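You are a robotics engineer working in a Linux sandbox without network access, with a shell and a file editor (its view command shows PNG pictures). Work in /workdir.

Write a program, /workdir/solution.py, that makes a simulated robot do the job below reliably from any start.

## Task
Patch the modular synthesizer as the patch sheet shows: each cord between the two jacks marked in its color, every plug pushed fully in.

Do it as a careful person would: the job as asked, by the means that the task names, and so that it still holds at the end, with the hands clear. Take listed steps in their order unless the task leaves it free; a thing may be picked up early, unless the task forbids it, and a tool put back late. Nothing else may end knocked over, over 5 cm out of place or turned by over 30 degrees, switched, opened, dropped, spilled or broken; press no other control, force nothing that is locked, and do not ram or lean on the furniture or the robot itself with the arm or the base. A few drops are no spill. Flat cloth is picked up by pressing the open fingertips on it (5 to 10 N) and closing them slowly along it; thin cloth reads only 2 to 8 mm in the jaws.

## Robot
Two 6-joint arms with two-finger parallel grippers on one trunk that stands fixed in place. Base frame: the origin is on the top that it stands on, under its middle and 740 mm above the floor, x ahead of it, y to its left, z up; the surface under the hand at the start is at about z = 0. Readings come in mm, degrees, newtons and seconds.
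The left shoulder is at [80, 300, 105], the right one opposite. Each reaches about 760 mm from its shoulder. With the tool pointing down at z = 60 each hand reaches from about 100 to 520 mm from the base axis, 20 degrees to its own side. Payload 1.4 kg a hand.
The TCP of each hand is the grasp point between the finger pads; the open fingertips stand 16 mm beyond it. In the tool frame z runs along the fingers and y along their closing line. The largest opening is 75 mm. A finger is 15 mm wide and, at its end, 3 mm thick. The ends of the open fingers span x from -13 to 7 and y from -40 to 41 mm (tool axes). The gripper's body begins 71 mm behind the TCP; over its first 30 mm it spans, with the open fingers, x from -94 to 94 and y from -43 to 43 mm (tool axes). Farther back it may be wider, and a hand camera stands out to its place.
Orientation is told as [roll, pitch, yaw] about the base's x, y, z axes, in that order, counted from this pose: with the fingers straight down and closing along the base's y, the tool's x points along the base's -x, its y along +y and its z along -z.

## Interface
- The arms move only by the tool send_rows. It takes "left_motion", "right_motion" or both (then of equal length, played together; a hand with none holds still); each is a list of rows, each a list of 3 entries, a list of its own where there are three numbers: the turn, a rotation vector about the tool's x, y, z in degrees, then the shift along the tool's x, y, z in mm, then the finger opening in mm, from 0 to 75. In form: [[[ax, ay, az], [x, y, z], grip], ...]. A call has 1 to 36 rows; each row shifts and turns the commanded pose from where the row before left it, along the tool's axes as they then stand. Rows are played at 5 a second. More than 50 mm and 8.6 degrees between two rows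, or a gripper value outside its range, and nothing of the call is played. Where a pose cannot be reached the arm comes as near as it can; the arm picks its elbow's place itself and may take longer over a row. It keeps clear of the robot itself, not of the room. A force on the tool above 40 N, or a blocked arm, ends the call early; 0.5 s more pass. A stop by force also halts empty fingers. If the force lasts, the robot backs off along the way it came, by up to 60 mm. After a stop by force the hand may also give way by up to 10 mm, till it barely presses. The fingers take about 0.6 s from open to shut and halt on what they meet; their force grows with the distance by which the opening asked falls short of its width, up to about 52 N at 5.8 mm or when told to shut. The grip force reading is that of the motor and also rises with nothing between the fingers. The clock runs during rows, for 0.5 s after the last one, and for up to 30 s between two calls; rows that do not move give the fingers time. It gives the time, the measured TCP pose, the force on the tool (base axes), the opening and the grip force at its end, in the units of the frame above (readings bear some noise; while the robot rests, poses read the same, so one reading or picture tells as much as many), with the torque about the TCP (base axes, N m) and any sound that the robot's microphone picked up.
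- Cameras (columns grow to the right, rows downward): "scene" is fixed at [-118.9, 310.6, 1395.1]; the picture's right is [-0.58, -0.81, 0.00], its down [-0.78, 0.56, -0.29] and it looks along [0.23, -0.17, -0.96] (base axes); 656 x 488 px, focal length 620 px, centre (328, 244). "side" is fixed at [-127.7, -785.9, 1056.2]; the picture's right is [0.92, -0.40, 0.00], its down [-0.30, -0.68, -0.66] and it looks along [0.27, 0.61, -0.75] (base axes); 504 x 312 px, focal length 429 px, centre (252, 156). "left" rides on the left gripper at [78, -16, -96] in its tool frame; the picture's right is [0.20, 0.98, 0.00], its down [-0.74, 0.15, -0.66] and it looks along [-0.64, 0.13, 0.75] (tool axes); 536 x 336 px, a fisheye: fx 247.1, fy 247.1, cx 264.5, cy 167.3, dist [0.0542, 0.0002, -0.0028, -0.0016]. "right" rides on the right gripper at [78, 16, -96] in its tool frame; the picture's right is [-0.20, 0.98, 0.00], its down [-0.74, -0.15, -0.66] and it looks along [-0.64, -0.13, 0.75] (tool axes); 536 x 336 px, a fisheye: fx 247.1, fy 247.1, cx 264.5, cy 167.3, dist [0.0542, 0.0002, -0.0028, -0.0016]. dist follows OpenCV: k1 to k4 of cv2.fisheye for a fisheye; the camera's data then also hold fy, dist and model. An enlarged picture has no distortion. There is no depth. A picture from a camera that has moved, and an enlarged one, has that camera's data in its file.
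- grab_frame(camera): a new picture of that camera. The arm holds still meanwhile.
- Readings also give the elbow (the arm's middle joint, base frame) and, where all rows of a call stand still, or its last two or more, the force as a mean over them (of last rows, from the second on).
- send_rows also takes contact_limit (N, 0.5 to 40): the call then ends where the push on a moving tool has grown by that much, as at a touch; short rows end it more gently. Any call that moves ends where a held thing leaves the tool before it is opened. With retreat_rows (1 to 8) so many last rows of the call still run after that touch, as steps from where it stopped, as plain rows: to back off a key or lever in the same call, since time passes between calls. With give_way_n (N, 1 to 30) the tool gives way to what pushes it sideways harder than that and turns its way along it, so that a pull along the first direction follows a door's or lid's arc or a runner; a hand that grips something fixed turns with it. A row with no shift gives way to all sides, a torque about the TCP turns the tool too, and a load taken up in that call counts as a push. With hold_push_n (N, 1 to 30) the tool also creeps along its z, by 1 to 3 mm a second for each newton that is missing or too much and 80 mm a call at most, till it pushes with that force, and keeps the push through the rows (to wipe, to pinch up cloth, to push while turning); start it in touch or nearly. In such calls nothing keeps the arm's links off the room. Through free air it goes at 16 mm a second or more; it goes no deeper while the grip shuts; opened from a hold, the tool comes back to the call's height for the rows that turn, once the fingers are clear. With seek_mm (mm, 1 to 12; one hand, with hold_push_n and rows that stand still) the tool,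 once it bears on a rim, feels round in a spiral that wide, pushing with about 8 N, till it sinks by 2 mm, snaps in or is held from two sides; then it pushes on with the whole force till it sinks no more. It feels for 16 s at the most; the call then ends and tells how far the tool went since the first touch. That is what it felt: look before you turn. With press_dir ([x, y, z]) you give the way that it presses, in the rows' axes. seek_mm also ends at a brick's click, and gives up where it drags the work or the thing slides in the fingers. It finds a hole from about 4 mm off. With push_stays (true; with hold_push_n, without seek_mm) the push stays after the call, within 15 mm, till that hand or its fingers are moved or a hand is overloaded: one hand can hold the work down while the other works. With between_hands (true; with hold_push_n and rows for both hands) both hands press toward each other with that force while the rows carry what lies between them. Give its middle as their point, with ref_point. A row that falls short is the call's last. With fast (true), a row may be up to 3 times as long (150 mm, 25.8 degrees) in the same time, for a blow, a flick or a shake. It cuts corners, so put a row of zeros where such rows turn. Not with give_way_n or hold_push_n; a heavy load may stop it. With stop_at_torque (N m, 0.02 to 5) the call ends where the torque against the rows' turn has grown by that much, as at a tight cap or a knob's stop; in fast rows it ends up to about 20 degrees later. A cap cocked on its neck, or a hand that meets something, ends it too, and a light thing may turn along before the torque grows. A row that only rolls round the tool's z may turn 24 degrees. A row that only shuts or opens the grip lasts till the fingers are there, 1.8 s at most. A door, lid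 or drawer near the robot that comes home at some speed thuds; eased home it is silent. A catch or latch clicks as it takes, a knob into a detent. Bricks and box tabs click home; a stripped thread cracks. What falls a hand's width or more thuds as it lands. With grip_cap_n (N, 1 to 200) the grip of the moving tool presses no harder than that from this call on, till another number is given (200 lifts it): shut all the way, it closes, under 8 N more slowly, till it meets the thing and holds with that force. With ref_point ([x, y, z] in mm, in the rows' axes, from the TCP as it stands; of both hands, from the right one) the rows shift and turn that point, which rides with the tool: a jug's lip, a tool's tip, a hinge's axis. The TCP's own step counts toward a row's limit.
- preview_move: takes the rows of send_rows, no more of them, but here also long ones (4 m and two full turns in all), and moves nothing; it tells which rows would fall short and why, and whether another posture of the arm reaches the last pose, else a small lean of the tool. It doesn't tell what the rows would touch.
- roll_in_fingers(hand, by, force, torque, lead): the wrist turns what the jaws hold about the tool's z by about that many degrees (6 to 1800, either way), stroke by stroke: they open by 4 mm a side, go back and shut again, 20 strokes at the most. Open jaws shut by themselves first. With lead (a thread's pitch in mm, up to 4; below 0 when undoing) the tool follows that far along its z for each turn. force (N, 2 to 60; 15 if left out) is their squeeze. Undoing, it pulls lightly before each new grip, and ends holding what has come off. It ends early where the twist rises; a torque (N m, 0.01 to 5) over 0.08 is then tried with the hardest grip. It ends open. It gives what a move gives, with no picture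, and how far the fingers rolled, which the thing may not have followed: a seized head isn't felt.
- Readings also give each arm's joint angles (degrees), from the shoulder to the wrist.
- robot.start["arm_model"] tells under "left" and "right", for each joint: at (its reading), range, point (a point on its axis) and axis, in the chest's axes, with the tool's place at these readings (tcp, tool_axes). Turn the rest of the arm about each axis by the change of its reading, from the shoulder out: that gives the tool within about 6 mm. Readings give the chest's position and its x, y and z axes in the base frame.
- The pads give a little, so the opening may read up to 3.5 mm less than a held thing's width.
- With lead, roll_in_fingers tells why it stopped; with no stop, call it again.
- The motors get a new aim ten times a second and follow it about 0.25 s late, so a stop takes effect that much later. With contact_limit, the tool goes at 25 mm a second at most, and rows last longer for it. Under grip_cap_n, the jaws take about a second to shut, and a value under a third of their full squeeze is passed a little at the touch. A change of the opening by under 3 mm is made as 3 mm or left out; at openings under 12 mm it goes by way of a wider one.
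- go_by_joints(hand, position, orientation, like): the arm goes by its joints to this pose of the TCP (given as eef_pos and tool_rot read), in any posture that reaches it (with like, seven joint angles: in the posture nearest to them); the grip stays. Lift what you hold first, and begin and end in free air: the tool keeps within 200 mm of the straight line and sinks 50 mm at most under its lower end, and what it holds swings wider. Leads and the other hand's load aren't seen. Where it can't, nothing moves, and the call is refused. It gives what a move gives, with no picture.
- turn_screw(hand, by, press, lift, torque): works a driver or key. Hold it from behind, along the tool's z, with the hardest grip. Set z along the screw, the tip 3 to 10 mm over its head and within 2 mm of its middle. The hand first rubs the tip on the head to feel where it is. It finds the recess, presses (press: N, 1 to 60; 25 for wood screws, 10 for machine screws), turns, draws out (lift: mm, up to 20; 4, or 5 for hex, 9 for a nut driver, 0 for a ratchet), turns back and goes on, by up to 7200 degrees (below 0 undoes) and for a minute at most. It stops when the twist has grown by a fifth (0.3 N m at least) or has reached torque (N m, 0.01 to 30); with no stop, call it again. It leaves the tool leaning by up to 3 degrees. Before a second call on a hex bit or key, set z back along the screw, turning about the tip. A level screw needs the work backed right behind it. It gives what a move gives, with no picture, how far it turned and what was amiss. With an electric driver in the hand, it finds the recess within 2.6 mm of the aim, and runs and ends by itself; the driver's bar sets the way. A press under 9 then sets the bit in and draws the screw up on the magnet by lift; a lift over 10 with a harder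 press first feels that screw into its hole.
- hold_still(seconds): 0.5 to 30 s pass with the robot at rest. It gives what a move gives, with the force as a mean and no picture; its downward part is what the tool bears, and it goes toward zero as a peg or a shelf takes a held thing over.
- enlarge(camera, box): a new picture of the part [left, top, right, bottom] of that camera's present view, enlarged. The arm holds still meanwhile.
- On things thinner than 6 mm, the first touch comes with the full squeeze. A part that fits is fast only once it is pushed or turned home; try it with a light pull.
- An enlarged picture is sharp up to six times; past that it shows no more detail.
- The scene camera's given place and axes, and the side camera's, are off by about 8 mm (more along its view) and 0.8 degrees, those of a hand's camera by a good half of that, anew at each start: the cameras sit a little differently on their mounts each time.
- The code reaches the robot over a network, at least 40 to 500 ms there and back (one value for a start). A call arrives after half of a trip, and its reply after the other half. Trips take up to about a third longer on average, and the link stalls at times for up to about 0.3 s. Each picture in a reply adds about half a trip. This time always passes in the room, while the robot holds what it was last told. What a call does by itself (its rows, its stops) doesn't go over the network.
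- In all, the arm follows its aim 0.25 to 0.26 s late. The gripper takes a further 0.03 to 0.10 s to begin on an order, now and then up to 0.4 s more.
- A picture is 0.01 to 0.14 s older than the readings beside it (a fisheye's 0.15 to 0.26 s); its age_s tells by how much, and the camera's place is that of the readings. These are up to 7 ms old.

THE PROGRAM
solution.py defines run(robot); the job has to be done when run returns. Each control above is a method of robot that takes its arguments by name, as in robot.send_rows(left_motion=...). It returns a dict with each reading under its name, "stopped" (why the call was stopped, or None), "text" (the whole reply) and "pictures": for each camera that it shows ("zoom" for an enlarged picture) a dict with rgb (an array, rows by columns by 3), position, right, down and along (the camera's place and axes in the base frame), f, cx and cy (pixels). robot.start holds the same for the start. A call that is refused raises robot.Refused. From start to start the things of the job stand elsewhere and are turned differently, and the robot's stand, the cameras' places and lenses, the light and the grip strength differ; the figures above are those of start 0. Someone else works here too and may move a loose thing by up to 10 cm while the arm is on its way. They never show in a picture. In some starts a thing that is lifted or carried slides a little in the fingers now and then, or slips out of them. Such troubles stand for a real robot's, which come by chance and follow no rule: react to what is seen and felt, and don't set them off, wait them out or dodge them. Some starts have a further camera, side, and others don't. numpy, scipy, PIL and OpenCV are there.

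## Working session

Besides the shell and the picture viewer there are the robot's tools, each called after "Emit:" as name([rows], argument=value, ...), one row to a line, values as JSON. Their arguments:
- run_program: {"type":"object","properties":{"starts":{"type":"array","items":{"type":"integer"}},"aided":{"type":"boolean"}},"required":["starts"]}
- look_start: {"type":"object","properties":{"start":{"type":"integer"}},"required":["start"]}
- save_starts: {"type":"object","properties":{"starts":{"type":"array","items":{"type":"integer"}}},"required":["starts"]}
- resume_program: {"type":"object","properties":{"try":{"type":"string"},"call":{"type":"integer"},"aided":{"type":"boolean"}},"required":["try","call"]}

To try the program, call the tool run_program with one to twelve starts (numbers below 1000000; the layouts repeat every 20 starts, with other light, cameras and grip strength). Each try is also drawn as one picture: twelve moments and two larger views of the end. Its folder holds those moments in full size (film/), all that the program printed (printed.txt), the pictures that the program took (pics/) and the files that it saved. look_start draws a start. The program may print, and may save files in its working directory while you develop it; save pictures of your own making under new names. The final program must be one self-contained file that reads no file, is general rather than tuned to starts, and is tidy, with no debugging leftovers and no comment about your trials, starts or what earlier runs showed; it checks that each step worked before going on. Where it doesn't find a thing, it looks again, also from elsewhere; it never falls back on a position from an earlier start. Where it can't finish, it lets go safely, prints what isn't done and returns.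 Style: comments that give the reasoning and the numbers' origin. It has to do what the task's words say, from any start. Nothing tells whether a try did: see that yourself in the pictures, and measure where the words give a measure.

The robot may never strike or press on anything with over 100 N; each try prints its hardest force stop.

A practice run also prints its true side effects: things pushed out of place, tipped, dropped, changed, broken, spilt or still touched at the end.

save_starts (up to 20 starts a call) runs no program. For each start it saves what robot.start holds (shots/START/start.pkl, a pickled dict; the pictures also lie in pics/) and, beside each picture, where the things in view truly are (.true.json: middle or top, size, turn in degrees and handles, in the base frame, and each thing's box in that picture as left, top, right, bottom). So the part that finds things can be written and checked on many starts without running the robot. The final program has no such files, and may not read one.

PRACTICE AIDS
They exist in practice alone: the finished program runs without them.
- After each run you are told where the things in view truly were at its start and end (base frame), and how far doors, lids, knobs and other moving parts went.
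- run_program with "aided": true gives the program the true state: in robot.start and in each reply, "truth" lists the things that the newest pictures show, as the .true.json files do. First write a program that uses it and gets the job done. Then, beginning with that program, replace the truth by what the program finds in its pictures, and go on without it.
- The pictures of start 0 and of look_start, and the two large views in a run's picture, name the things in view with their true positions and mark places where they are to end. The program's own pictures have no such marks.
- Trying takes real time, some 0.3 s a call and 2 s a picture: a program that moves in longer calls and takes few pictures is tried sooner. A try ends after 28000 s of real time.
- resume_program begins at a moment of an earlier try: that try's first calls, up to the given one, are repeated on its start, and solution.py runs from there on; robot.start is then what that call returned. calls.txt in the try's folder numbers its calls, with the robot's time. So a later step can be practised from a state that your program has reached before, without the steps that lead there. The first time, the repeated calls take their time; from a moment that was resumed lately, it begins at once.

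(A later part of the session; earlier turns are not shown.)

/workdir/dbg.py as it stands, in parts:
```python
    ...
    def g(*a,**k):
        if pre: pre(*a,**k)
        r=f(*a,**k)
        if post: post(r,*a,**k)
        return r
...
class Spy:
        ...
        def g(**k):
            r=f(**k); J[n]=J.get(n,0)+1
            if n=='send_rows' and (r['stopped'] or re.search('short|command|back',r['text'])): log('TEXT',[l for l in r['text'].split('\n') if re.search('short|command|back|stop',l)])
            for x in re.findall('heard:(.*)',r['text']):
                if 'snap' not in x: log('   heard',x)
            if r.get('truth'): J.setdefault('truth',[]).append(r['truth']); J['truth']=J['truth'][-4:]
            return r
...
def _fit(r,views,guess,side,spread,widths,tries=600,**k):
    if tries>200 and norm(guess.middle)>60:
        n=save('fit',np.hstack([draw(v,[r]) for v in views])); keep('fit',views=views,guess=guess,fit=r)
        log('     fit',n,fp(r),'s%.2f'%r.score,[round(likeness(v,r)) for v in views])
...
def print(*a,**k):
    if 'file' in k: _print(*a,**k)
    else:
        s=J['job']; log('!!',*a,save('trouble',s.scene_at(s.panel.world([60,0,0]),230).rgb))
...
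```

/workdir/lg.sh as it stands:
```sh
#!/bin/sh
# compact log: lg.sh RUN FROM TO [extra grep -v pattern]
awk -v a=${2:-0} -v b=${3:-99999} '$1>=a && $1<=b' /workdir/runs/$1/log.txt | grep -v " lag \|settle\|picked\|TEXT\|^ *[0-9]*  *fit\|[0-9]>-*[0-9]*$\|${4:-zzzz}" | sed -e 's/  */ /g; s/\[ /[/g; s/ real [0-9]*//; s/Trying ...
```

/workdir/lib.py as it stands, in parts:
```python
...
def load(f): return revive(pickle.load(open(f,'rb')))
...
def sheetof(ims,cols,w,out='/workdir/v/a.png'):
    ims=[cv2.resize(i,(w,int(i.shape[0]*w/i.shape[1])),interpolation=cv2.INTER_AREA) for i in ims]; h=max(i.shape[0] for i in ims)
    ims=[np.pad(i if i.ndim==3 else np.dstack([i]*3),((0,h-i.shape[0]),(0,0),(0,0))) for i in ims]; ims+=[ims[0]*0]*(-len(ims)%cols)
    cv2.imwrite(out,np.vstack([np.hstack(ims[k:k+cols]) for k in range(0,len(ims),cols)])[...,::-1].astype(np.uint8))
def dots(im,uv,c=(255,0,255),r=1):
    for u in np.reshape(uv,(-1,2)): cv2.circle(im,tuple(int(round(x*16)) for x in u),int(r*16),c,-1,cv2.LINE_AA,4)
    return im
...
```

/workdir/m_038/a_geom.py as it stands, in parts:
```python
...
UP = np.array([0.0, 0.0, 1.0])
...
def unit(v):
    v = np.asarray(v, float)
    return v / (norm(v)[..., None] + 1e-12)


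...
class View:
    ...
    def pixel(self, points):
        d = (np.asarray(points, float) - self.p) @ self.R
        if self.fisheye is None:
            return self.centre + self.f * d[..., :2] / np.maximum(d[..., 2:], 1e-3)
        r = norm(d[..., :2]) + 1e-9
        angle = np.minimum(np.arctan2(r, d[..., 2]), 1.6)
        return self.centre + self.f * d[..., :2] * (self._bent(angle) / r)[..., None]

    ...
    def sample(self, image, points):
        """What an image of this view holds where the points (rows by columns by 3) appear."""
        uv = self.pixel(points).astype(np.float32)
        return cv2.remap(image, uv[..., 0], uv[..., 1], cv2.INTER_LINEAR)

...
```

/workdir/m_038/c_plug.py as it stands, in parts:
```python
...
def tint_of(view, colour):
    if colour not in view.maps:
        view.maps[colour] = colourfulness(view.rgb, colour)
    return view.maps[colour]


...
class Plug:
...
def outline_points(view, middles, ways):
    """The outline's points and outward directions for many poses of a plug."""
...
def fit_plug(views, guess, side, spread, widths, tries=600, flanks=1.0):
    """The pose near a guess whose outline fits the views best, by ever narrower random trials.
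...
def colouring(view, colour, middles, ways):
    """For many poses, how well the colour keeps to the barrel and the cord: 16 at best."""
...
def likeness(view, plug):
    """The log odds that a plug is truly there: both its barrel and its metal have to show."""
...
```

View /workdir/v/a.png

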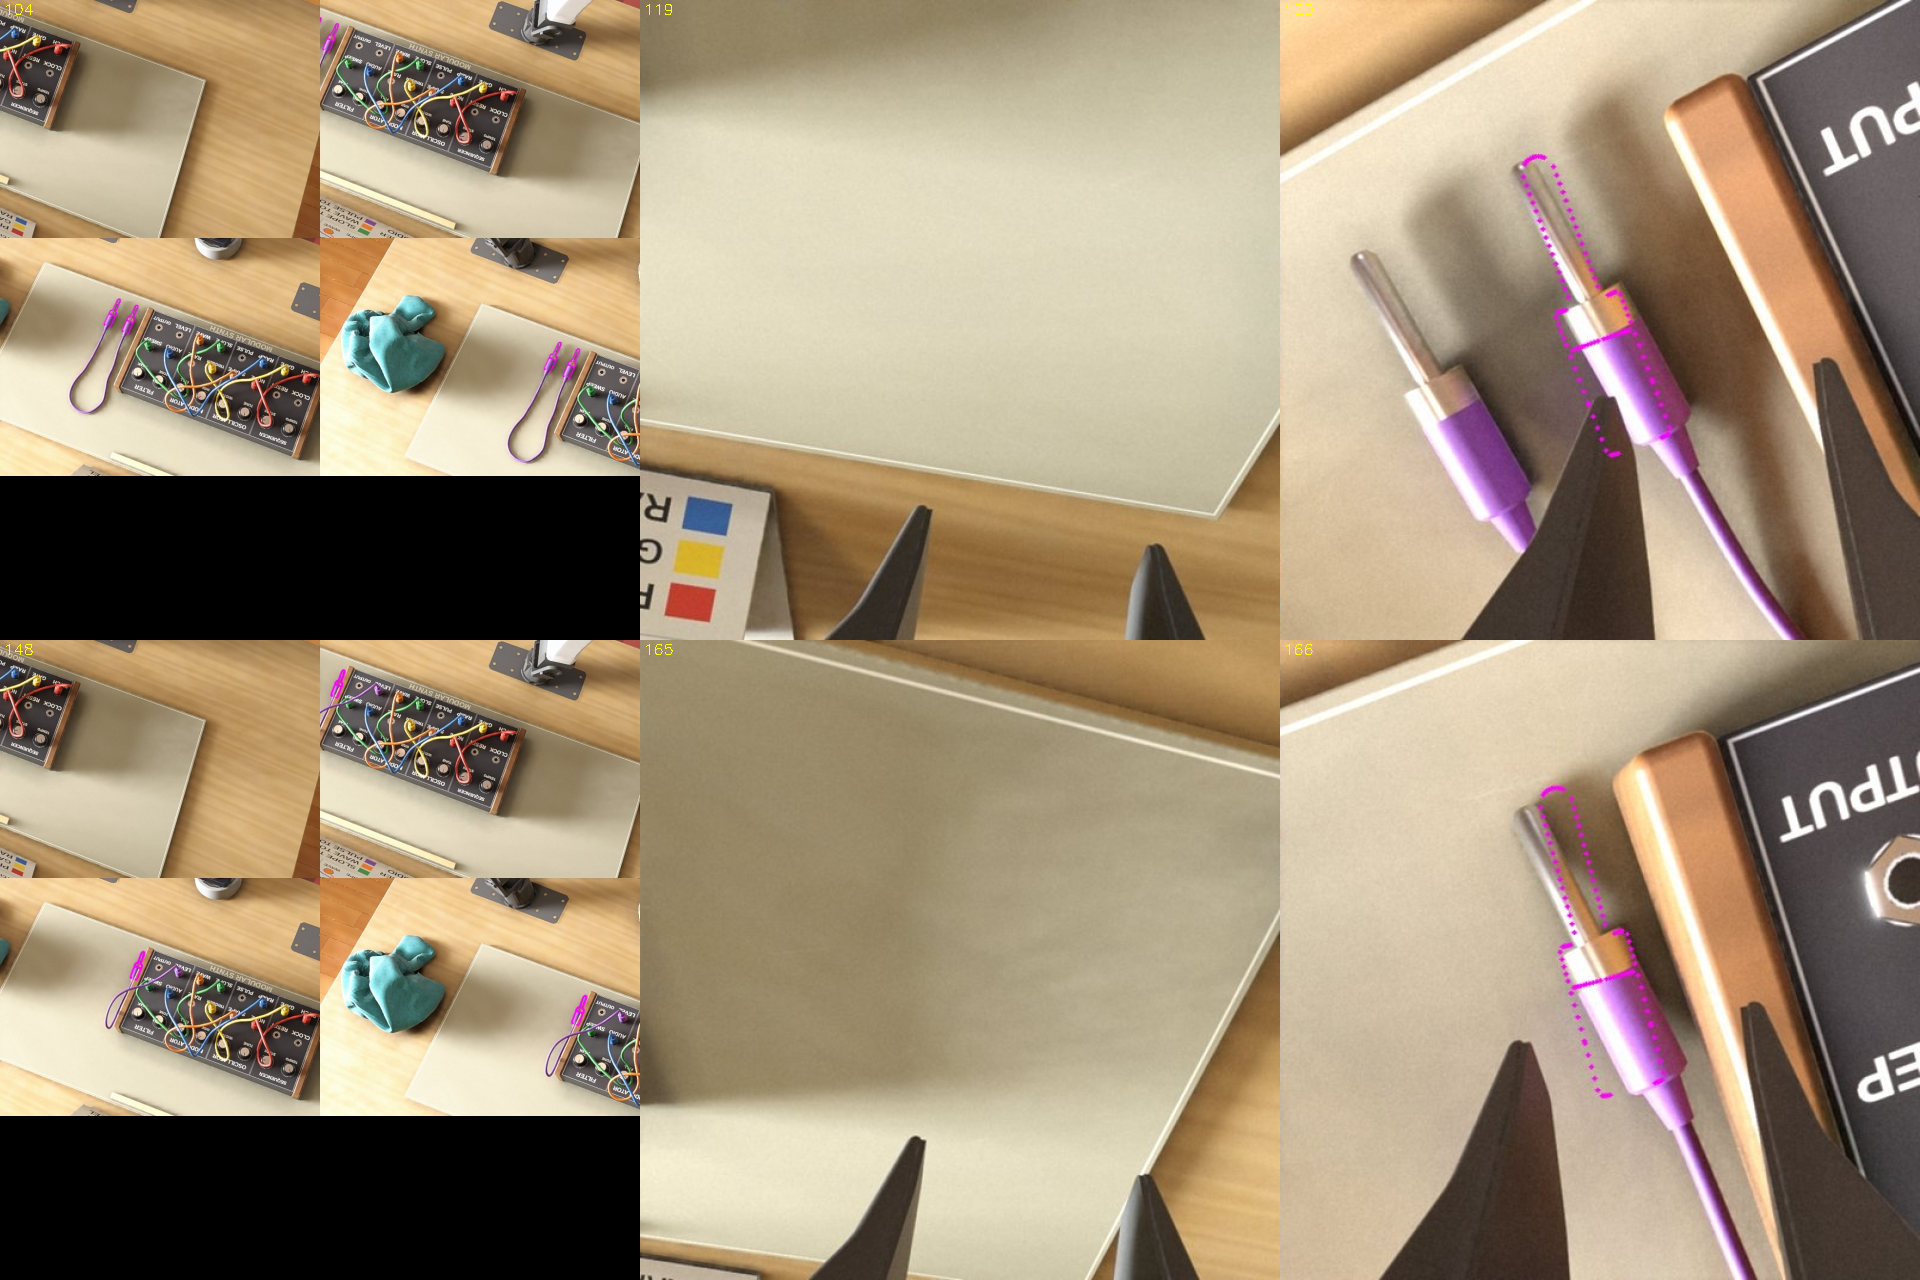

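```bash
cd /workdir && cat m/c_plug.py; sed -n 1,60p m/a_geom.py
```

```text
# ------------------------------------------------------------------------------------ the plugs
# A quarter-inch plug, measured from its tip: the shaft, a metal collar, the coloured barrel and
# a tapered strain relief. Collar and barrel are equally thick.

COLLAR, BARREL, MIDDLE, RELIEF, PLUG_END = 30.0, 38.5, 50.0, 61.0, 72.0
SHAFT_RADIUS, BARREL_RADIUS = 3.175, 7.0
# Each colour's range of hue, and the saturation that the beige mat itself shows in that range.
COLOURS = {'red': (-15, 11, 0.1), 'orange': (19, 35, 0.3), 'yellow': (42, 66, 0.25),
           'green': (90, 155, 0.1), 'blue': (200, 240, 0.1), 'purple': (255, 310, 0.1)}


def colourfulness(rgb, colour):
    """How strongly each pixel shows this colour, from 0 to about 0.7."""
    low, high, floor = COLOURS[colour]
    red, green, blue = cv2.split(rgb.astype(np.float32))
    # In glare the red of orange is cut off. It would pass for yellow, which has less blue in it.
    glare = np.clip((red - 238) / 12, 0, 1) * np.clip((blue / (green + 1) - 0.38) / 0.08, 0, 1)
    red += glare * (green < 245) * np.maximum(2 * green - blue - red, 0)
    hue, saturation, value = cv2.split(cv2.cvtColor(np.dstack([red, green, blue]),
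                                                    cv2.COLOR_RGB2HSV))
    beyond = np.abs(wrapped(hue - (low + high) / 2)) - (high - low) / 2
    saturation = saturation * value / (value + 12)  # the hue of a nearly black pixel is noise
    return np.clip(1 - beyond / 6, 0, 1) * np.maximum(saturation - floor, 0)


def tint_of(view, colour):
    if colour not in view.maps:
        view.maps[colour] = colourfulness(view.rgb, colour)
    return view.maps[colour]


@dataclass
class Plug:
    colour: str
    middle: np.ndarray  # of the barrel
    way: np.ndarray  # unit vector toward the tip
    score: float = 0.0

    def at(self, from_tip):
        return self.middle + np.multiply.outer(MIDDLE - np.asarray(from_tip, float), self.way)

    def is_like(self, other):
        return bool(self.colour == other.colour and norm(self.middle - other.middle) < 15
                    and self.way @ other.way > 0.7)

    def moved_along_sight(self, eye, by):
        """The pose that looks the same from the eye, with the tip so much farther along its way."""
        sight = self.at(0) - eye
        tip, sight = sight * (1 + by / (sight @ self.way)), unit(self.at(BARREL) - eye)
        depth = np.sqrt(max(BARREL ** 2 - norm(np.cross(tip, sight)) ** 2, 0))
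        way = unit(tip - sight * (tip @ sight - depth))
        return Plug(self.colour, eye + tip - MIDDLE * way, way, self.score)

    def seen_from(self, p, R):
        return Plug(self.colour, (self.middle - p) @ R, self.way @ R, self.score)

    def carried_by(self, p, R):
        return Plug(self.colour, p + R @ self.middle, R @ self.way, self.score)


def outline():
    """The plug's edges in pieces of five points, and whether each piece bounds the colour.

    A point is: distance from the tip, offset to the side, offset toward the camera, the same for
    an end face (whose far rim is the outline if it is turned to the camera), offset along the
    picture of the axis; then the outward direction, as to the side and along the axis.
    """
    pieces, t = [], np.linspace(0, 1, 5)

    def add(coloured, *columns):
        pieces.append((np.stack(np.broadcast_arrays(*columns), -1), coloured))

    for side in (-1, 1):
        for start in (3, 12, 21):
            add(False, start + 7 * t, side * SHAFT_RADIUS, 0, 0, 0, side, 0)
        add(False, COLLAR + 1 + 6 * t, side * BARREL_RADIUS, 0, 0, 0, side, 0)
        for start in (BARREL + 1, MIDDLE):
            add(True, start + 10 * t, side * BARREL_RADIUS, 0, 0, 0, side, 0)
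        angle = side * np.radians(40 * t)
        add(False, SHAFT_RADIUS, SHAFT_RADIUS * np.sin(angle), 0, 0, SHAFT_RADIUS * np.cos(angle),
            np.sin(angle), np.cos(angle))
        for start in (5, 35):
            angle = side * np.radians(start + 25 * t)
            add(True, BARREL, BARREL_RADIUS * np.sin(angle), BARREL_RADIUS * np.cos(angle),
                0, 0, 0, 1)
        angle = side * np.radians(42 + 22 * t)
        across, depth = BARREL_RADIUS * np.sin(angle), BARREL_RADIUS * np.cos(angle)
        add(False, COLLAR, across, 0, depth, 0, 0, 1)
        add(True, RELIEF, across, 0, -depth, 0, 0, -1)
    return np.concatenate([p for p, _ in pieces]), np.array([c for _, c in pieces])


OUTLINE, COLOURED = outline()
FLANKS = COLOURED & (OUTLINE[::5, 6] == 0)  # the barrel's sides, which fingers on it partly hide


def outline_points(view, middles, ways):
    """The outline's points and outward directions for many poses of a plug."""
    sight = unit(middles - view.p)
    facing = np.sum(sight * ways, -1, keepdims=True)
    side = unit(np.cross(ways, sight))
    near, along = unit(facing * ways - sight), unit(ways - facing * sight)
    directions = np.stack([ways, side, near, near * np.sign(facing), along], 1)
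    offsets = np.c_[MIDDLE - OUTLINE[:, 0], OUTLINE[:, 1:5]]
    return middles[:, None] + offsets @ directions, OUTLINE[:, 5:] @ np.stack([side, along], 1)


def edge_strengths(view, colour, middles, ways, width):
    """For many poses, the contrast across each piece of the outline, width mm to either side."""
    blur = round(max(0.6, 0.6 * width * view.f / norm(middles[0] - view.p)), 1)
    if blur not in view.blurred:
        # The logarithm makes an edge in the gripper's shadow count as much as one in the light.
        view.blurred[blur] = cv2.GaussianBlur(np.log(view.rgb + np.float32(20)) / 3, (0, 0), blur)
    if (colour, blur) not in view.blurred:
        view.blurred[colour, blur] = cv2.GaussianBlur(tint_of(view, colour), (0, 0), blur)
    points, outward = outline_points(view, middles, ways)
    inside, outside = points - width * outward, points + width * outward
    step = np.dstack([view.sample(layer, inside) - view.sample(layer, outside)
                      for layer in (view.blurred[colour, blur], view.blurred[blur])])
    step = step * (view.sees(inside) & view.sees(outside))[..., None]
    step = step.reshape(len(middles), -1, 5, 4).mean(2)
    return np.where(COLOURED, step[..., 0], norm(step[..., 1:]))


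def softened(strengths):
    """Roots keep a single strong edge from outvoting many weak ones."""
    return np.sign(strengths) * np.sqrt(np.abs(strengths) + 0.01) - 0.1


def outline_score(strengths, metal, flanks=1.0):
    return np.average(softened(strengths), -1, np.select([FLANKS, COLOURED], [flanks, 1], metal))


def fit_plug(views, guess, side, spread, widths, tries=600, flanks=1.0):
    """The pose near a guess whose outline fits the views best, by ever narrower random trials.

    spread is how far the guess may be off: in mm along the plug, toward side and across both,
    then in degrees toward side and across. widths go from coarse to fine.
    """
    side = unit(side - guess.way * (side @ guess.way))
    frame = np.array([guess.way, side, np.cross(guess.way, side)])
    rng, spread = np.random.default_rng(0), np.array(spread, float)
    mean, scatter = np.zeros(5), np.eye(5)
    for width in np.repeat(widths, 3):
        trials = rng.multivariate_normal(mean, scatter, tries)
        x = trials * spread
        middles, ways = guess.middle + x[:, :3] @ frame, heading(x[:, 3], x[:, 4]) @ frame
        # At a coarse width the shaft's reflections would mislead, so the colour leads there.
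        scores = np.mean([outline_score(edge_strengths(view, guess.colour, middles, ways, width),
                                        0.4 if width > 1 else 1.0, flanks) for view in views], 0)
        order = np.argsort(0.004 * (trials ** 2).sum(1) - scores)[:tries // 10]
        mean = trials[order[:tries // 30]].mean(0)
        scatter = 1.5 * np.cov(trials[order].T) + np.diag(np.minimum(
            0.25 * width * np.array([1, 1, 1, 2, 2]) / spread, 0.5) ** 2)
    best = order[:tries // 30]
    return Plug(guess.colour, middles[best].mean(0), unit(ways[best].mean(0)), scores[order[0]])


# Patches of a plug (from, to, offsets to the side) and what its colour counts there: the barrel,
# the strain relief, beside the relief, the shaft. These weights and those in likeness come from
# a logistic fit to labelled pictures.
PATCHES = [(42, 58, (-5, -2.5, 0, 2.5, 5), 9), (64, 72, (-1.5, 0, 1.5), 7), (65, 71, (-8, 8), -6),
           (6, 26, (-1.5, 1.5), -11)]


def in_sight(view, colour, points):
    """For each point, 1 if it is in the picture and no cord of another colour covers it."""
    if (colour, 'others') not in view.maps:
        others = np.max([tint_of(view, other) for other in COLOURS if other != colour], 0)
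        view.maps[colour, 'others'] = np.clip((0.25 - others) / 0.1, 0, 1)
    return view.sample(view.maps[colour, 'others'], points)


def colouring(view, colour, middles, ways):
    """For many poses, how well the colour keeps to the barrel and the cord: 16 at best."""
    axes = np.stack([ways, unit(np.cross(ways, middles - view.p))], 1)
    total, level = 0, None
    for start, end, offsets, weight in PATCHES:
        points = middles[:, None] + np.array(list(itertools.product(
            MIDDLE - np.linspace(start, end, 6), offsets))) @ axes
        tints = view.sample(tint_of(view, colour), points)
        if level is None:  # a highlight halves the barrel's own saturation
            level = 0.5 * np.percentile(tints, 85, 1)[:, None] + 0.02
        washed_out = (view.sample(view.rgb, points)[..., :2] > [232, 212]).all(-1) & (tints < level)
        free = in_sight(view, colour, points) * ~washed_out
        # What is covered or lost in glare counts a little, as if it were half coloured.
        total += weight * np.average(free * np.minimum(tints / level, 1) + (1 - free) / 2, 1,
                                     0.1 + 0.9 * free)
    return total


def likeness(view, plug):
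    """The log odds that a plug is truly there: both its barrel and its metal have to show."""
    pose = plug.middle[None], plug.way[None]
    strengths = edge_strengths(view, plug.colour, *pose, 1.0)[0]
    free = in_sight(view, plug.colour, outline_points(view, *pose)[0]).reshape(-1, 5).mean(1)
    parts = [max((softened(strengths) * free)[part].sum() / (0.3 + 0.7 * free)[part].sum(), 0)
             for part in (COLOURED, ~COLOURED)]
    return 45 * np.sqrt(np.prod(parts)) + colouring(view, plug.colour, *pose)[0] - 21


def lying_plugs(view, colour, panel):
    """What may be plugs of a colour on the mat or the panel, with their likeness as the score."""
    per_mm = view.f / norm(view.at_height(view.size / 2, MAT_TOP) - view.p)
    # A barrel is a spot of colour that is wider than the cord and narrower than the table.
    spots = cv2.GaussianBlur(tint_of(view, colour), (0, 0), 4 * per_mm)
    spots -= cv2.GaussianBlur(spots, (0, 0), 12 * per_mm)
    highest = cv2.dilate(spots, np.ones((int(14 * per_mm) | 1,) * 2))
    peaks = sorted(np.argwhere((spots == highest) & (spots > 0.01)), key=lambda p: -spots[tuple(p)])
    along, across, azimuth = np.mgrid[-4:7:4, -3:4:3, 0:360:10].reshape(3, -1)
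    ways, guesses = heading(azimuth), []
    shifts = along[:, None] * ways + across[:, None] * heading(azimuth + 90)
    for row, column in peaks[:16]:
        on_top, on_mat = (view.at_height([column, row], z + BARREL_RADIUS)
                          for z in (PANEL_TOP, MAT_TOP))
        if panel.local(on_mat)[0] > MAT_BACK + 30:  # the sheet has coloured spots too
            continue
        # Near the case's edge a spot may be on top of it or down beside it.
        inside = -panel.beside(on_top)
        for spot in [on_top] * int(inside > -2) + [on_mat] * int(inside < 8):
            middles = spot + shifts
            scores = 45 * outline_score(edge_strengths(view, colour, middles, ways, 2.5), 0.7) \
                + 0.5 * colouring(view, colour, middles, ways)
            turned = ways @ ways[scores.argmax()] < -0.7  # the other way round is tried as well
            guesses += [Plug(colour, middles[k], ways[k], scores[k])
                        for k in (scores.argmax(), np.where(turned, scores, -np.inf).argmax())]
    found = []
    for guess in sorted(guesses, key=lambda plug: -plug.score)[:5]:
        if guess.score > 8:
            plug = fit_plug([view], guess, np.cross(UP, guess.way), [3, 2, 1, 10, 10], (2, 1), 150)
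            sunk = max(-panel.distance(plug.at([2, 15, 30, 45, 60])).min(), 0)  # into the case
            # Beyond the mat, the grain of a wooden table can pass for an orange plug.
            plug.score = likeness(view, plug) - 0.4 * sunk - 4 * (panel.off_mat(plug.middle) > 15)
            # The wooden cheeks are orange too, and as wide as a barrel.
            sight = plug.middle + np.outer(np.arange(-8, 90, 4), unit(view.p - plug.middle))
            if panel.cheeks(sight).min() > 0.5 and view.sees(plug.at([15, 68])).all():
                found.append(plug)
    view.blurred.clear()  # the view is kept, and these take much memory
    return found


def colour_share(view, plug):
    """How much of a standing plug shows its colour from above; a half if cords cover it."""
    points = plug.at([BARREL + 8, RELIEF])[:, None] + 4 * heading(np.arange(0, 360, 30))
    free = in_sight(view, plug.colour, points) > 0.5
    coloured = view.sample(tint_of(view, plug.colour), points) > 0.08
    return coloured[free].mean() if free.mean() > 0.5 else 0.5


def drawn_back(view, plug):
    """How far the barrel is seen behind this pose, along its axis; None if it isn't seen."""
    shifts = np.arange(-8, 26, 0.25)
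    scores = outline_score(edge_strengths(view, plug.colour, plug.at(MIDDLE + shifts),
                                          np.tile(plug.way, (len(shifts), 1)), 0.8), 0.0)
    return shifts[scores.argmax()] if scores.max() > 0.12 else None


"""Patch a modular synthesizer as its patch sheet shows.

The fixed camera finds the synthesizer, the sheet and the plugs. The arms' readings are off by
centimetres, so each hand first learns its own errors from pictures of the front panel. A plug is
picked off the mat with a light pinch, swung upright between the pads against the synthesizer's
back wall, measured in the hand camera, set into its jack and pushed until it snaps home.
A plug that is too far from its jack, or lies the wrong way round, is first laid down nearer.

Lengths are in mm, angles in degrees, forces in N. "The world" is the base frame as the fixed
camera sees it.
"""
import collections
import copy
import functools
import itertools
import re
from dataclasses import dataclass

import cv2
import numpy as np
from scipy.optimize import least_squares
from scipy.spatial.transform import Rotation

UP = np.array([0.0, 0.0, 1.0])
TOOL_DOWN = np.diag([-1.0, 1.0, -1.0])  # the tool's axes at orientation [0, 0, 0]


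class Trouble(Exception):
    """A step did not work; the caller looks again and tries anew."""


class Unreachable(Trouble):
    """A pose lies outside the joints' range."""


# ---------------------------------------------------------------------------------- geometry

def norm(v):
    return np.linalg.norm(v, axis=-1)


def unit(v):
    v = np.asarray(v, float)
    return v / (norm(v)[..., None] + 1e-12)


def turn(vector):
    """Rotation matrix of a rotation vector."""
    return cv2.Rodrigues(np.radians(np.asarray(vector, float)))[0]


def turn_vector(matrix):
    return Rotation.from_matrix(matrix).as_rotvec(degrees=True)


def heading(azimuth, rise=0.0):
    """Unit vectors from their azimuth and their angle above the horizontal."""
    a, r = np.broadcast_arrays(np.radians(azimuth), np.radians(rise))
    return np.stack([np.cos(a) * np.cos(r), np.sin(a) * np.cos(r), np.sin(r)], -1)
```

```bash
cd /workdir && F='s/close [0-9]* [^|]*/close/g; s/|LAG \[[^|]*//g; s/\(|close[ 0-9]*\)\{3,\}/|closeN/g'; for a in "912 700 1000" "912 1560 1950" "915 560 900" "915 1480 2100" "907 480 700" "907 1450 1800" "908 1480 1750" "910 1850 2100" "916 1560 2100" "918 1560 2000"; do set -- $a; echo "== $1"; sh lg.sh 040_start$1 $2 $3 | sed "$F" | cut -c1-600; done
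```

```text
== 912
|held 41 [-5 14] a70 T[]/3|enter 2|b0|t1.3|t9.6|e 17.6|az 180
760  43 7/7 g[95 286 -45] az81 z7|pick l|floor 7.1 z30.4 e0.2 [-1.5 -0 ]|held 46 [-3 6] a27|floor 4.6 z25.8 e0.2 [-1.7 2.1]|held 47 [-3 3] a27|held 48 [1 0] a19 s0.30 a27|held 49 [-3 0] a70 s0.08 a19 T[]/3|!! the green plug has turned in the fingers 50|lay left g[10 260 -45] az180 r0
868  51 7/7 g[40 265 -45] az206 z9|pick l|floor 0.1 z26.9 e0.6 [-2.1 -0.4]|held 54 [1 11] a28|held 55 [1 12] a26|held 56 [-5 16] a67 T[]/1|enter 15|back -1.5 57|t-0.0|t9.8|e 19.3|az 180|Pn3 30.2 snap F22,19,2|b0|SEATED 15
988  59 6/6|reach 2
== 912

1562  95 2/2 p[10 -225 -45] az180 z7 p[13 -266 -45] az179 z7|pick r|floor 0.4 z28.2 e0.9 [-1.1 -0.2]|held 98 [-1 12] a26|held 99 [-2 13] a25|held 100 [-5 16] a68 T[]/0|enter 6|b0|t1.0|t8.2|e 17.3|az 190|Pn3 30.5 snap F19,20,3|b0|SEATED 6
1673  103 1/1 p[70 -231 -45] az193 z6|pick r|floor -0.0 z30.7 e0.8 [-1 0.1]|held 106 [-1 14] a27|held 107 [-1 15] a26|!! in row 4 (right hand): the held thing left the tool
1739  109 1/1 p[190 -188 -45] az244 z7|pick l|close|close|floor -5.7 z29.8 e1.3 [-0.9 1.4]|held 114 [8 16] a27|floor -0.4 z30.2 e0.9 [1.1 0.9]|held 115 [-4 14] a26|held 116 [-4 14] a25|!! in row 4 (left hand): the held thing left the tool
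1825  118 1/1 p[210 -134 -45] az262 z7|pick l|floor -0.9 z27.1 e1.2 [-2.8 -0.8]|held 121 [2 12] a28 s0.30 a30|held 122 [2 13] a26 s0.31 a28|held 123 [-3 18] a67 T[]/0|enter 3|back -1.0 124|t0.7|t9.1|e 17.5|az 180|Pn3 30.5 snap F16,19,2|b0|SEATED 3
1946  126 0/0|inspect 0
== 915
|e 16.4|az 250|Pn4 30.3 snap F18,17,18,3|b0|SEATED 1
589  28 9/9 y[16 227 -45] az166 z10|pick l|floor -0.2 z30.6 e0.9 [-0.7 -0 ]|held 31 [-2 15] a10 s0.31 a3|held 32 [-2 15] a9 s0.30 a10|held 33 [-7 19] a68 T[]/1|enter 12|b0|t2.4|t2.5|t3.3|t5.7|e 27.5|back None 35|missed: the plug did not go into back jack 5|!! in row 7 (left hand): the held thing left the tool
725  37 9/9 y[157 -150 -45] az239 z7|pick l|floor 6.5 z39.0 e1.0 [2.6 -1 ]|!! the yellow plug was not taken as it should be 40
781  41 9/9 y[155 -158 -45] az251 z11|pick l|floor -0.5 z27.2 e1.3 [1.6 -0.6]|held 44 [0 12] a18|held 45 [0 12] a15|held 46 [-5 17] a64 T[]/3|enter 12|b0|t1.2|t1.4|t3.0
== 915

1490  77 5/5 o[86 -257 -45] az280 z9|pick r|floor 6.8 z36.7 e0.5 [-1.5 1 ]|held 80 [1 5] a29|held 81 [1 7] a29|held 82 [3 5] a28 s0.32 a29|held 83 [-1 9] a70 s0.30 a28 T[]/3|enter 6|back -3.5 84|t0.8|t1.6|t1.9|t1.7|t2.9|t1.5|t1.5|missed: the plug did not find front jack 7|held 85 [-1 14] a69 s0.30 a70 T[]/2|enter 6|back 5.25 86|missed: the plug has slid in the fingers|LAG held [-0 3 -4.4 2.1 0.3 0.4]|LAG held [-0 3 -4.4 2.1 0.3 0.4]|!! a cord holds the hand back 87|lay right o[205 -180 -45] az300 r0
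1712  88 5/5 o[177 -180 -45] az341 z9|pick l back|floor 7.2 z22.7 e0.7 [0.3 -0.5]|held 91 [-9 8] 1,179 a176|!! the orange plug was not taken as it should be 92
1773  93 5/5 o[178 -178 -45] az343 z9|pick l back|floor 5.6 z22.8 e1.1 [-3.9 2 ]|held 96 [-9 8] 0,-180 a170|lay left o[205 -90 -45] az260 r0
1844  97 5/5 o[205 -105 -45] az240 z11|pick l|floor 2.6 z33.6 e0.8 [0.5 -2.8]|held 100 [1 14] a42|held 101 [1 14] a42 s0.31 a42|held 102 [-3 18] a65 T[]/1|enter 11|back -1.25 103|t-0.3|t1.5|t2.0|t3.1|t3.7|t4.9|e 4.8|e 5.3|back -1.25 104|missed: the plug did not go into back jack 4|held 105 [0 17] a7 s0.32 a64 T[]/59|held 106 [0 17] a8|held 107 [-4 20] a68 T[]/0|enter 11|b0|t0.7|t7.9|e 16.4|az 200|Pn6 29.3 snap F20,23,25,21,19,4|b0|SEATED 11
2087  110 4/4 b[8 385 -45] az181 z13 b[9 425 -45] az179 z12|pick l
== 907
|b0|t0.2|t9.8|e 17.3|az 180|Pn3 29.5 snap F14,17,4|b0|SEATED 1
531  28 9/9 y[78 222 -45] az165 z5|pick l|floor -0.7 z31.6 e1.0 [-3.3 -1.1]|held 31 [-2 15] a17|LAG held [-0 -0.9 -1.2 -8.4 2.1 0.9]|LAG held [-0 -0.9 -1.2 -8.4 2.1 0.9]|!! a cord holds the hand back 32|lay left y[10 260 -45] az200 r0|LAG held [-1 1.1 0.9 -4 4.7 -1.1]|LAG held [-0.9 -0.5 0.6 -3.3 4.8 -0.9]|LAG held [-1 1.2 0.6 -3.4 4.9 -0.8]|LAG held [-1 1.1 0.7 -3.4 4.9 -0.8]
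598  33 9/9 y[4 250 -45] az180 z10|pick l|floor 1.9 z27.3 e0.2 [-0.8 -0.5]|held 36 [-2 10] a29|held 37 [-2 10] a25|held 38 [-5 12] a67 T[]/1|enter 12|b0|t1.5|t8.5|e 17.0|az 180
== 907

1460  88 3/3 b[76 282 -45] az88 z10|pick l|floor 8.2 z30.7 e0.0 [-0.2 0.7]|held 91 [-4 5] a28|floor 6.3 z24.4 e-0.0 [-0.1 0.7]|held 92 [-4 3] a27|held 93 [1 -1] a17|held 94 [0 6] 1,-25 a88 T[]/22|enter 3|back 1.5 95|t8.2|missed: the tip is not where it was seen|held 96 [1 1] 1,-10 a84 T[]/18|enter 3|b0|t6.6|t1.6|t1.6|t8.7|e 8.5|e 8.9|b0|missed: the plug did not go into front jack 4|held 99 [5 -5] a88 T[]/20|!! no jack is within reach 100|lay left b[10 260 -45] az160 r0
1646  101 3/3 b[28 259 -45] az231 z12|pick l|floor 2.5 z24.6 e0.2 [-1.3 -0.7]|held 104 [1 10] a27 s0.32 a28|held 105 [1 9] a24|held 106 [-4 14] a67 T[]/1|enter 14|back -2.0 107|t1.8|t8.1|e 9.9|e 19.9|az 181|Pn3 28.7 snap F20,20,2|b0|SEATED 14
1773  109 2/2 p[11 -226 -45] az180 z5 p[12 -266 -45] az181 z5|pick r|floor 1.3 z26.8 e0.7 [-1.8 0.1]|held 112 [-1 12] a24
== 908

1489  83 3/3 b[105 255 -45] az127 z8|pick l|floor 0.8 z24.8 e0.6 [-1 -0.7]|held 86 [0 9] a-3|held 87 [1 7] a-3|held 88 [-4 11] a54 T[]/13|!! the blue plug has turned in the fingers 89|lay left b[10 260 -45] az180 r0
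1584  90 3/3 b[31 271 -45] az183 z11|pick l|floor 2.6 z25.9 e0.5 [-1.3 -0.7]|held 93 [-2 9] a28|held 94 [0 8] a24 s0.31 a28|held 95 [-8 4] a69 T[]/2|enter 14|back -8.0 96|missed: the plug has slid in the fingers|held 97 [-6 12] a65 T[]/2|enter 14|b0|t1.5|t7.4|e 17.3|az 180|Pn3 30.4 snap F18,20,3|b0|SEATED 14
1730  100 2/2 p[10 -266 -45] az178 z8 p[10 -225 -45] az178 z8|pick r
== 910
|t1.4|t10.1|e 18.6|az 211|Pn3 30.0 snap F19,19,2|b0|SEATED 6
1896  100 1/1 p[118 -213 -45] az224 z7|pick r|floor -2.3 z31.6 e0.8 [-4.1 0 ]|held 103 [-1 13] a-5|held 104 [-1 20] a-29 s0.33 a-5|!! the purple plug has turned in the fingers 105|lay right p[10 -260 -45] az180 r0
1970  106 1/1 p[16 -265 -45] az184 z8|pick r|floor -1.5 z28.5 e0.9 [-1 -0.4]|held 109 [-4 11] a30|held 110 [-4 12] a25 s0.32 a30|held 111 [-7 14] a67 T[]/1|enter 3|b0|t-0.1|t2.7|t0.7|t1.4|t1.5|t7.5|e 19.2
== 916
|b0|t1.3|t8.7|e 17.9|az 180|Pn3 30.3 snap F18,19,3|b0|SEATED 14
1613  88 2/2 p[10 -265 -45] az180 z9 p[8 -225 -45] az184 z8|pick r|floor 1.2 z27.1 e0.7 [-3 -1.4]|held 91 [-1 12] a28|held 92 [-3 15] a23|held 93 [-6 18] a66 T[]/1|enter 6|back -3.0 94|t0.7|t8.3|e 18.8|az 181|Pn3 30.1 snap F20,20,3|b0|SEATED 6
1734  96 1/1 p[146 -168 -45] az272 z10|!! a purple plug is out of reach 97
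1734  98 1/1 p[146 -168 -45] az272 z10|closeN|DRAW OUT purple|reach 6|back -1.0 116|heard pop|took l [-2 6] az 181|held 117 [-4 7] a66 T[]/2|enter 3|back -1.5 118|t2.4|t9.1|e 16.9|az 190|Pn4 30.4 snap F13,21,19,4|b0|SEATED 3
1987  120 1/1 p[25 293 -45] az93 z8|pick l|floor 0.5 z24.0 e0.7 [-1.6 -0.7]|held 123 [3 10] a4|held 124 [3 9] a4|held 125 [-2 15] a72 T[]/5|enter 6|b0|t0.8|t8.3|e 17.5|az 180|Pn3 30.2 snap F18,19,3
== 918
|back 2.75 90|t1.4|t9.6|e 16.6|az 180|Pn3 29.3 snap F17,20,3|b0|SEATED 14
1618  92 2/2 p[9 -225 -45] az180 z8 p[9 -265 -45] az185 z7|pick r|floor 0.9 z27.7 e0.8 [-0.7 -0.6]|held 95 [-1 12] a29 s0.30 a27|held 96 [0 12] a25 s0.33 a29|held 97 [-4 16] a68 T[]/1|enter 6|b0|t0.0|t7.0|e 18.9|az 180|Pn3 30.4 snap F20,22,3|b0|SEATED 6
1739  100 1/1 p[17 -199 -45] az178 z10|pick l|!! the purple plug cannot be taken like this 102
1772  103 1/1 p[19 -197 -44] az177 z13|DRAW OUT purple|reach 6|b0|heard pop|took l [-3 5] az 180|held 105 [-4 8] a60 s0.31 a67 T[]/7|enter 3|back -1.0 106|t3.4|t9.0|e 11.8|e 17.6|az 210|Pn4 30.5 snap F14,21,20,4|b0|SEATED 3
1900  108 1/1 p[19 -197 -44] az177 z13|close 109|close|pick l|floor -0.3 z26.2 e1.2 [-1.4 -1.1]|held 113 [3 11] a10|held 114 [2 13] a9 s0.33 a10|held 115 [-2 16] a75 T[]/9|enter 6|back 2.0 116
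```

```bash
cd /workdir && cat > t1.py <<'EOF'
from lib import *
ims=[]
for n in (120,166):
    d=load(f'runs/040_start919/k{n}_fit.pkl'); vs,g,f=d['views'],d['guess'],d['fit']
    alt=fit_plug(vs,g,np.cross(UP,g.way),[6,6,3,10,4],(2.5,1.5,0.8))
    for name,p in (('guess',g),('fit',f),('alt',alt)):
        print(n,name,p.middle,p.way.round(2),'%.2f'%p.score,[round(likeness(v,p),1) for v in vs])
    for v in vs:
        im=v.rgb.copy()
        dots(im,v.pixel(outline_points(v,f.middle[None],f.way[None])[0])[0],(255,0,255),1.5)
        dots(im,v.pixel(outline_points(v,alt.middle[None],alt.way[None])[0])[0],(0,160,0),1.5)
        ims+=[im,(np.clip(tint_of(v,'purple')/0.6,0,1)*255).astype(np.uint8)]
sheetof(ims,4,480)
EOF
python3 t1.py
```

```text
120 guess [261.5 -92.4  15.8] [-1.  -0.   0.1] 2.34 [np.float32(-1.5), np.float64(-12.4)]
120 fit [260.9 -95.1  22.6] [-1.   0.1 -0.1] 0.18 [np.float32(-6.6), np.float32(-11.6)]
120 alt [261.2 -94.5  17.2] [-1.   0.1  0. ] 0.19 [np.float32(-5.6), np.float32(-12.0)]
166 guess [267.  -71.5  15.7] [-1.  -0.1 -0.1] -1.65 [np.float32(-6.3), np.float64(-9.4)]
166 fit [267.  -74.2  22.5] [-1.   0.1 -0.1] 0.17 [np.float32(-10.4), np.float32(-12.1)]
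166 alt [267.3 -73.6  19.1] [-1.   0.1 -0.1] 0.17 [np.float32(-11.2), np.float32(-10.3)]
```

View /workdir/v/a.png

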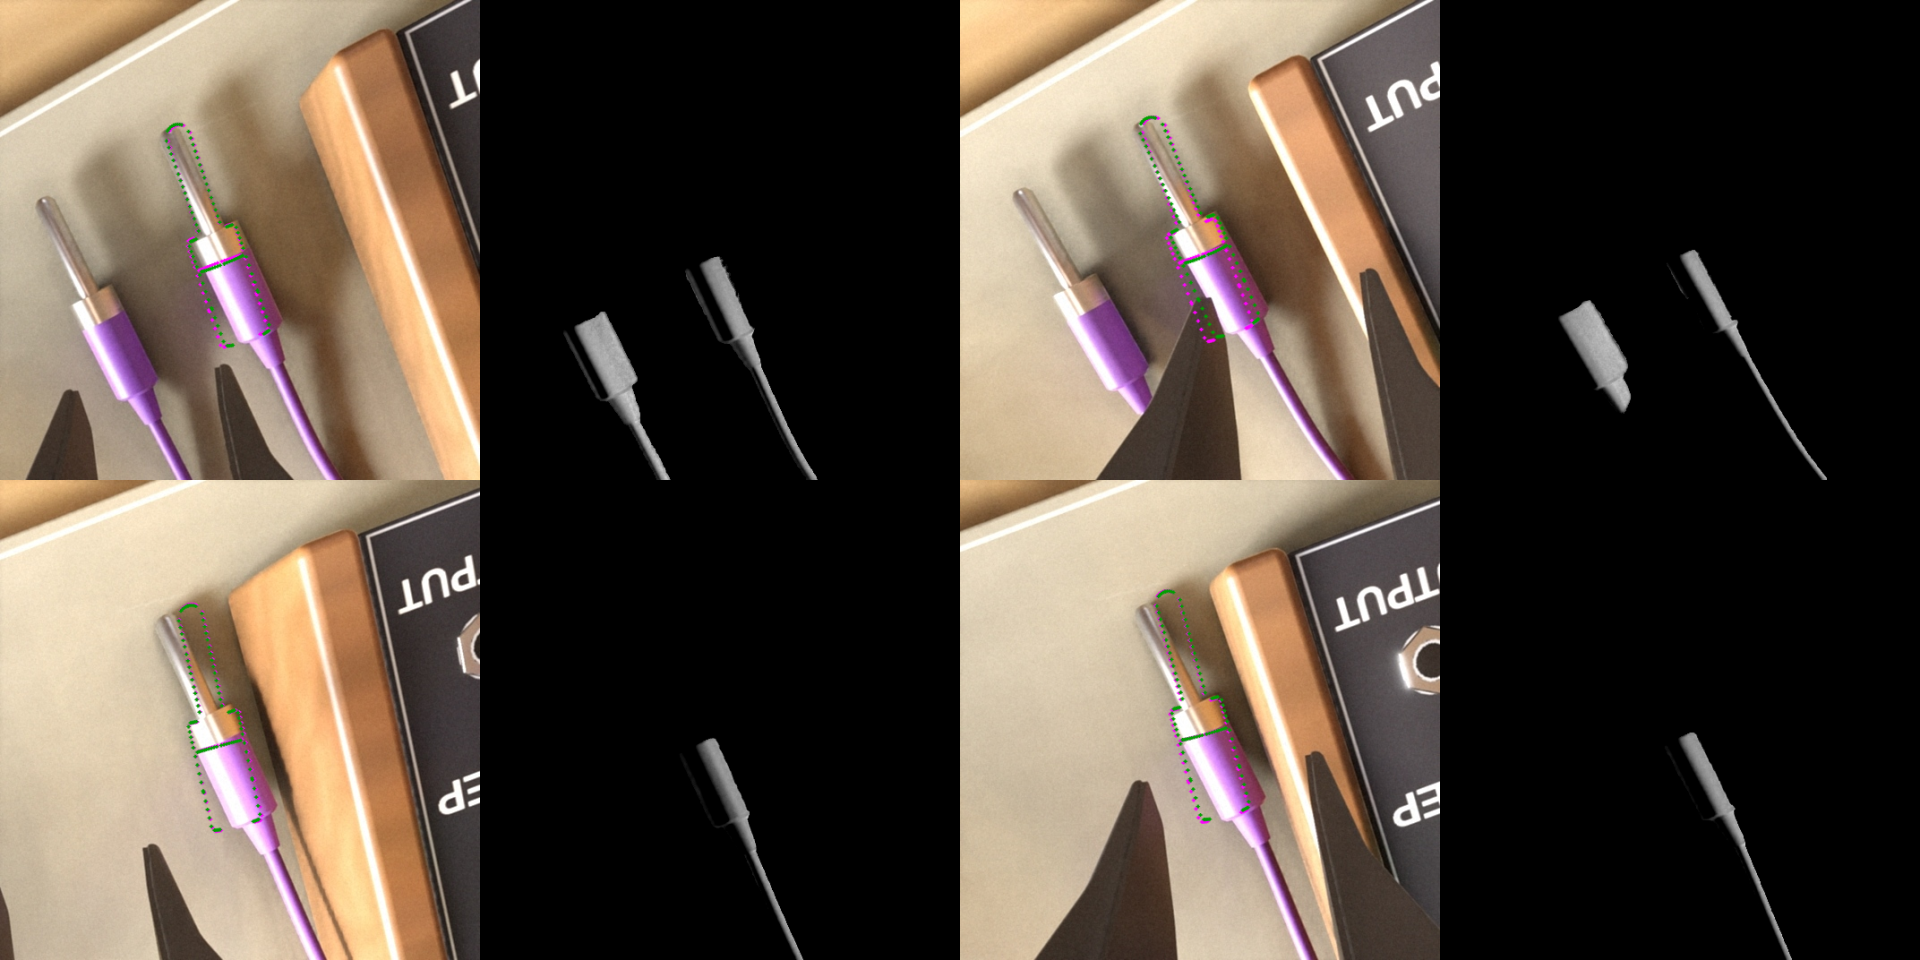

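```bash
cd /workdir && cat > t1.py <<'EOF'
from lib import *
ims=[]
for n in (120,166):
    d=load(f'runs/040_start919/k{n}_fit.pkl'); vs,g,f=d['views'],d['guess'],d['fit']
    side=unit(np.cross(UP,g.way)); res=[]
    for dy in (-4,-2,0,2,4):
      for dz in (0,4):
        g2=Plug(g.colour,g.middle+dy*side+dz*UP,unit(g.way*[1,1,0]))
        p=fit_plug(vs,g2,side,[3,2,3,5,5],(1.5,0.8),300); res.append(p)
    res.sort(key=lambda p:-p.score)
    for p in res[:4]: print(n,p.middle,p.way.round(2),'%.2f'%p.score,[round(float(likeness(v,p)),1) for v in vs])
    for v in vs:
        s=[fit_plug([v],Plug(g.colour,g.middle+dy*side,unit(g.way*[1,1,0])),side,[3,2,1,5,5],(1.5,0.8),300) for dy in (-4,-2,0,2,4)]
        s=max(s,key=lambda p:p.score); print('   single',s.middle,s.way.round(2),'%.2f'%s.score,round(float(likeness(v,s)),1), colouring(v,s.colour,s.middle[None],s.way[None]))
        im=v.rgb.copy()
        dots(im,v.pixel(outline_points(v,s.middle[None],s.way[None])[0])[0],(255,0,0),1.5)
        p=res[0]
        dots(im,v.pixel(outline_points(v,p.middle[None],p.way[None])[0])[0],(0,160,0),1.5)
        ims+=[im]
    print(vs[0].rgb.shape); 
    v=vs[0]; pts=res[0].middle+np.outer(np.arange(-8,9,1.),unit(np.cross(res[0].way,res[0].middle-v.p)))
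    print(v.sample(v.rgb,pts[None])[0].astype(int).tolist())
sheetof(ims,4,480)
EOF
python3 t1.py
```

```text
120 [261.1 -92.1  20.7] [-1. -0. -0.] 0.21 [-0.8, -5.2]
120 [261.1 -91.9  21.2] [-1. -0. -0.] 0.21 [-0.7, -5.1]
120 [261.2 -91.8  20.9] [-1. -0. -0.] 0.21 [0.1, -5.0]
120 [261.2 -92.3  19.3] [-1. -0.  0.] 0.21 [-1.3, -4.7]
   single [261.5 -92.1  16.2] [-1. -0.  0.] 0.22 -1.2 [11.]
   single [261.1 -93.7  15.9] [-1. -0. -0.] 0.19 -5.8 [9.3]
(536, 536, 3)
[[79, 49, 36], [119, 60, 82], [124, 56, 97], [130, 63, 109], [127, 59, 110], [137, 67, 137], [158, 89, 178], [173, 102, 203], [199, 127, 235], [214, 148, 249], [242, 195, 251], [255, 254, 255], [254, 253, 255], [254, 214, 254], [247, 191, 246], [118, 95, 101], [118, 98, 99]]
166 [267.3 -73.6  18.7] [-1.   0.  -0.1] 0.17 [-12.0, -10.5]
166 [267.2 -73.8  19.2] [-1.   0.  -0.1] 0.17 [-11.8, -10.7]
166 [267.2 -71.   19.4] [-1.  -0.1 -0.1] 0.17 [-3.5, -5.6]
166 [267.3 -71.1  19.3] [-1.  -0.1 -0.1] 0.17 [-3.0, -4.6]
   single [266.7 -72.2  15.4] [-1.  -0.1 -0.1] 0.20 -7.8 [5.4]
   single [268.  -74.3  15.4] [-1.  0. -0.] 0.19 -9.9 [3.9]
(536, 536, 3)
[[156, 73, 127], [169, 88, 160], [193, 113, 212], [215, 136, 245], [248, 165, 255], [253, 180, 252], [253, 203, 254], [255, 249, 255], [254, 254, 255], [254, 254, 252], [253, 237, 254], [252, 210, 254], [181, 152, 164], [184, 166, 154], [189, 170, 155], [193, 173, 159], [197, 176, 159]]
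```

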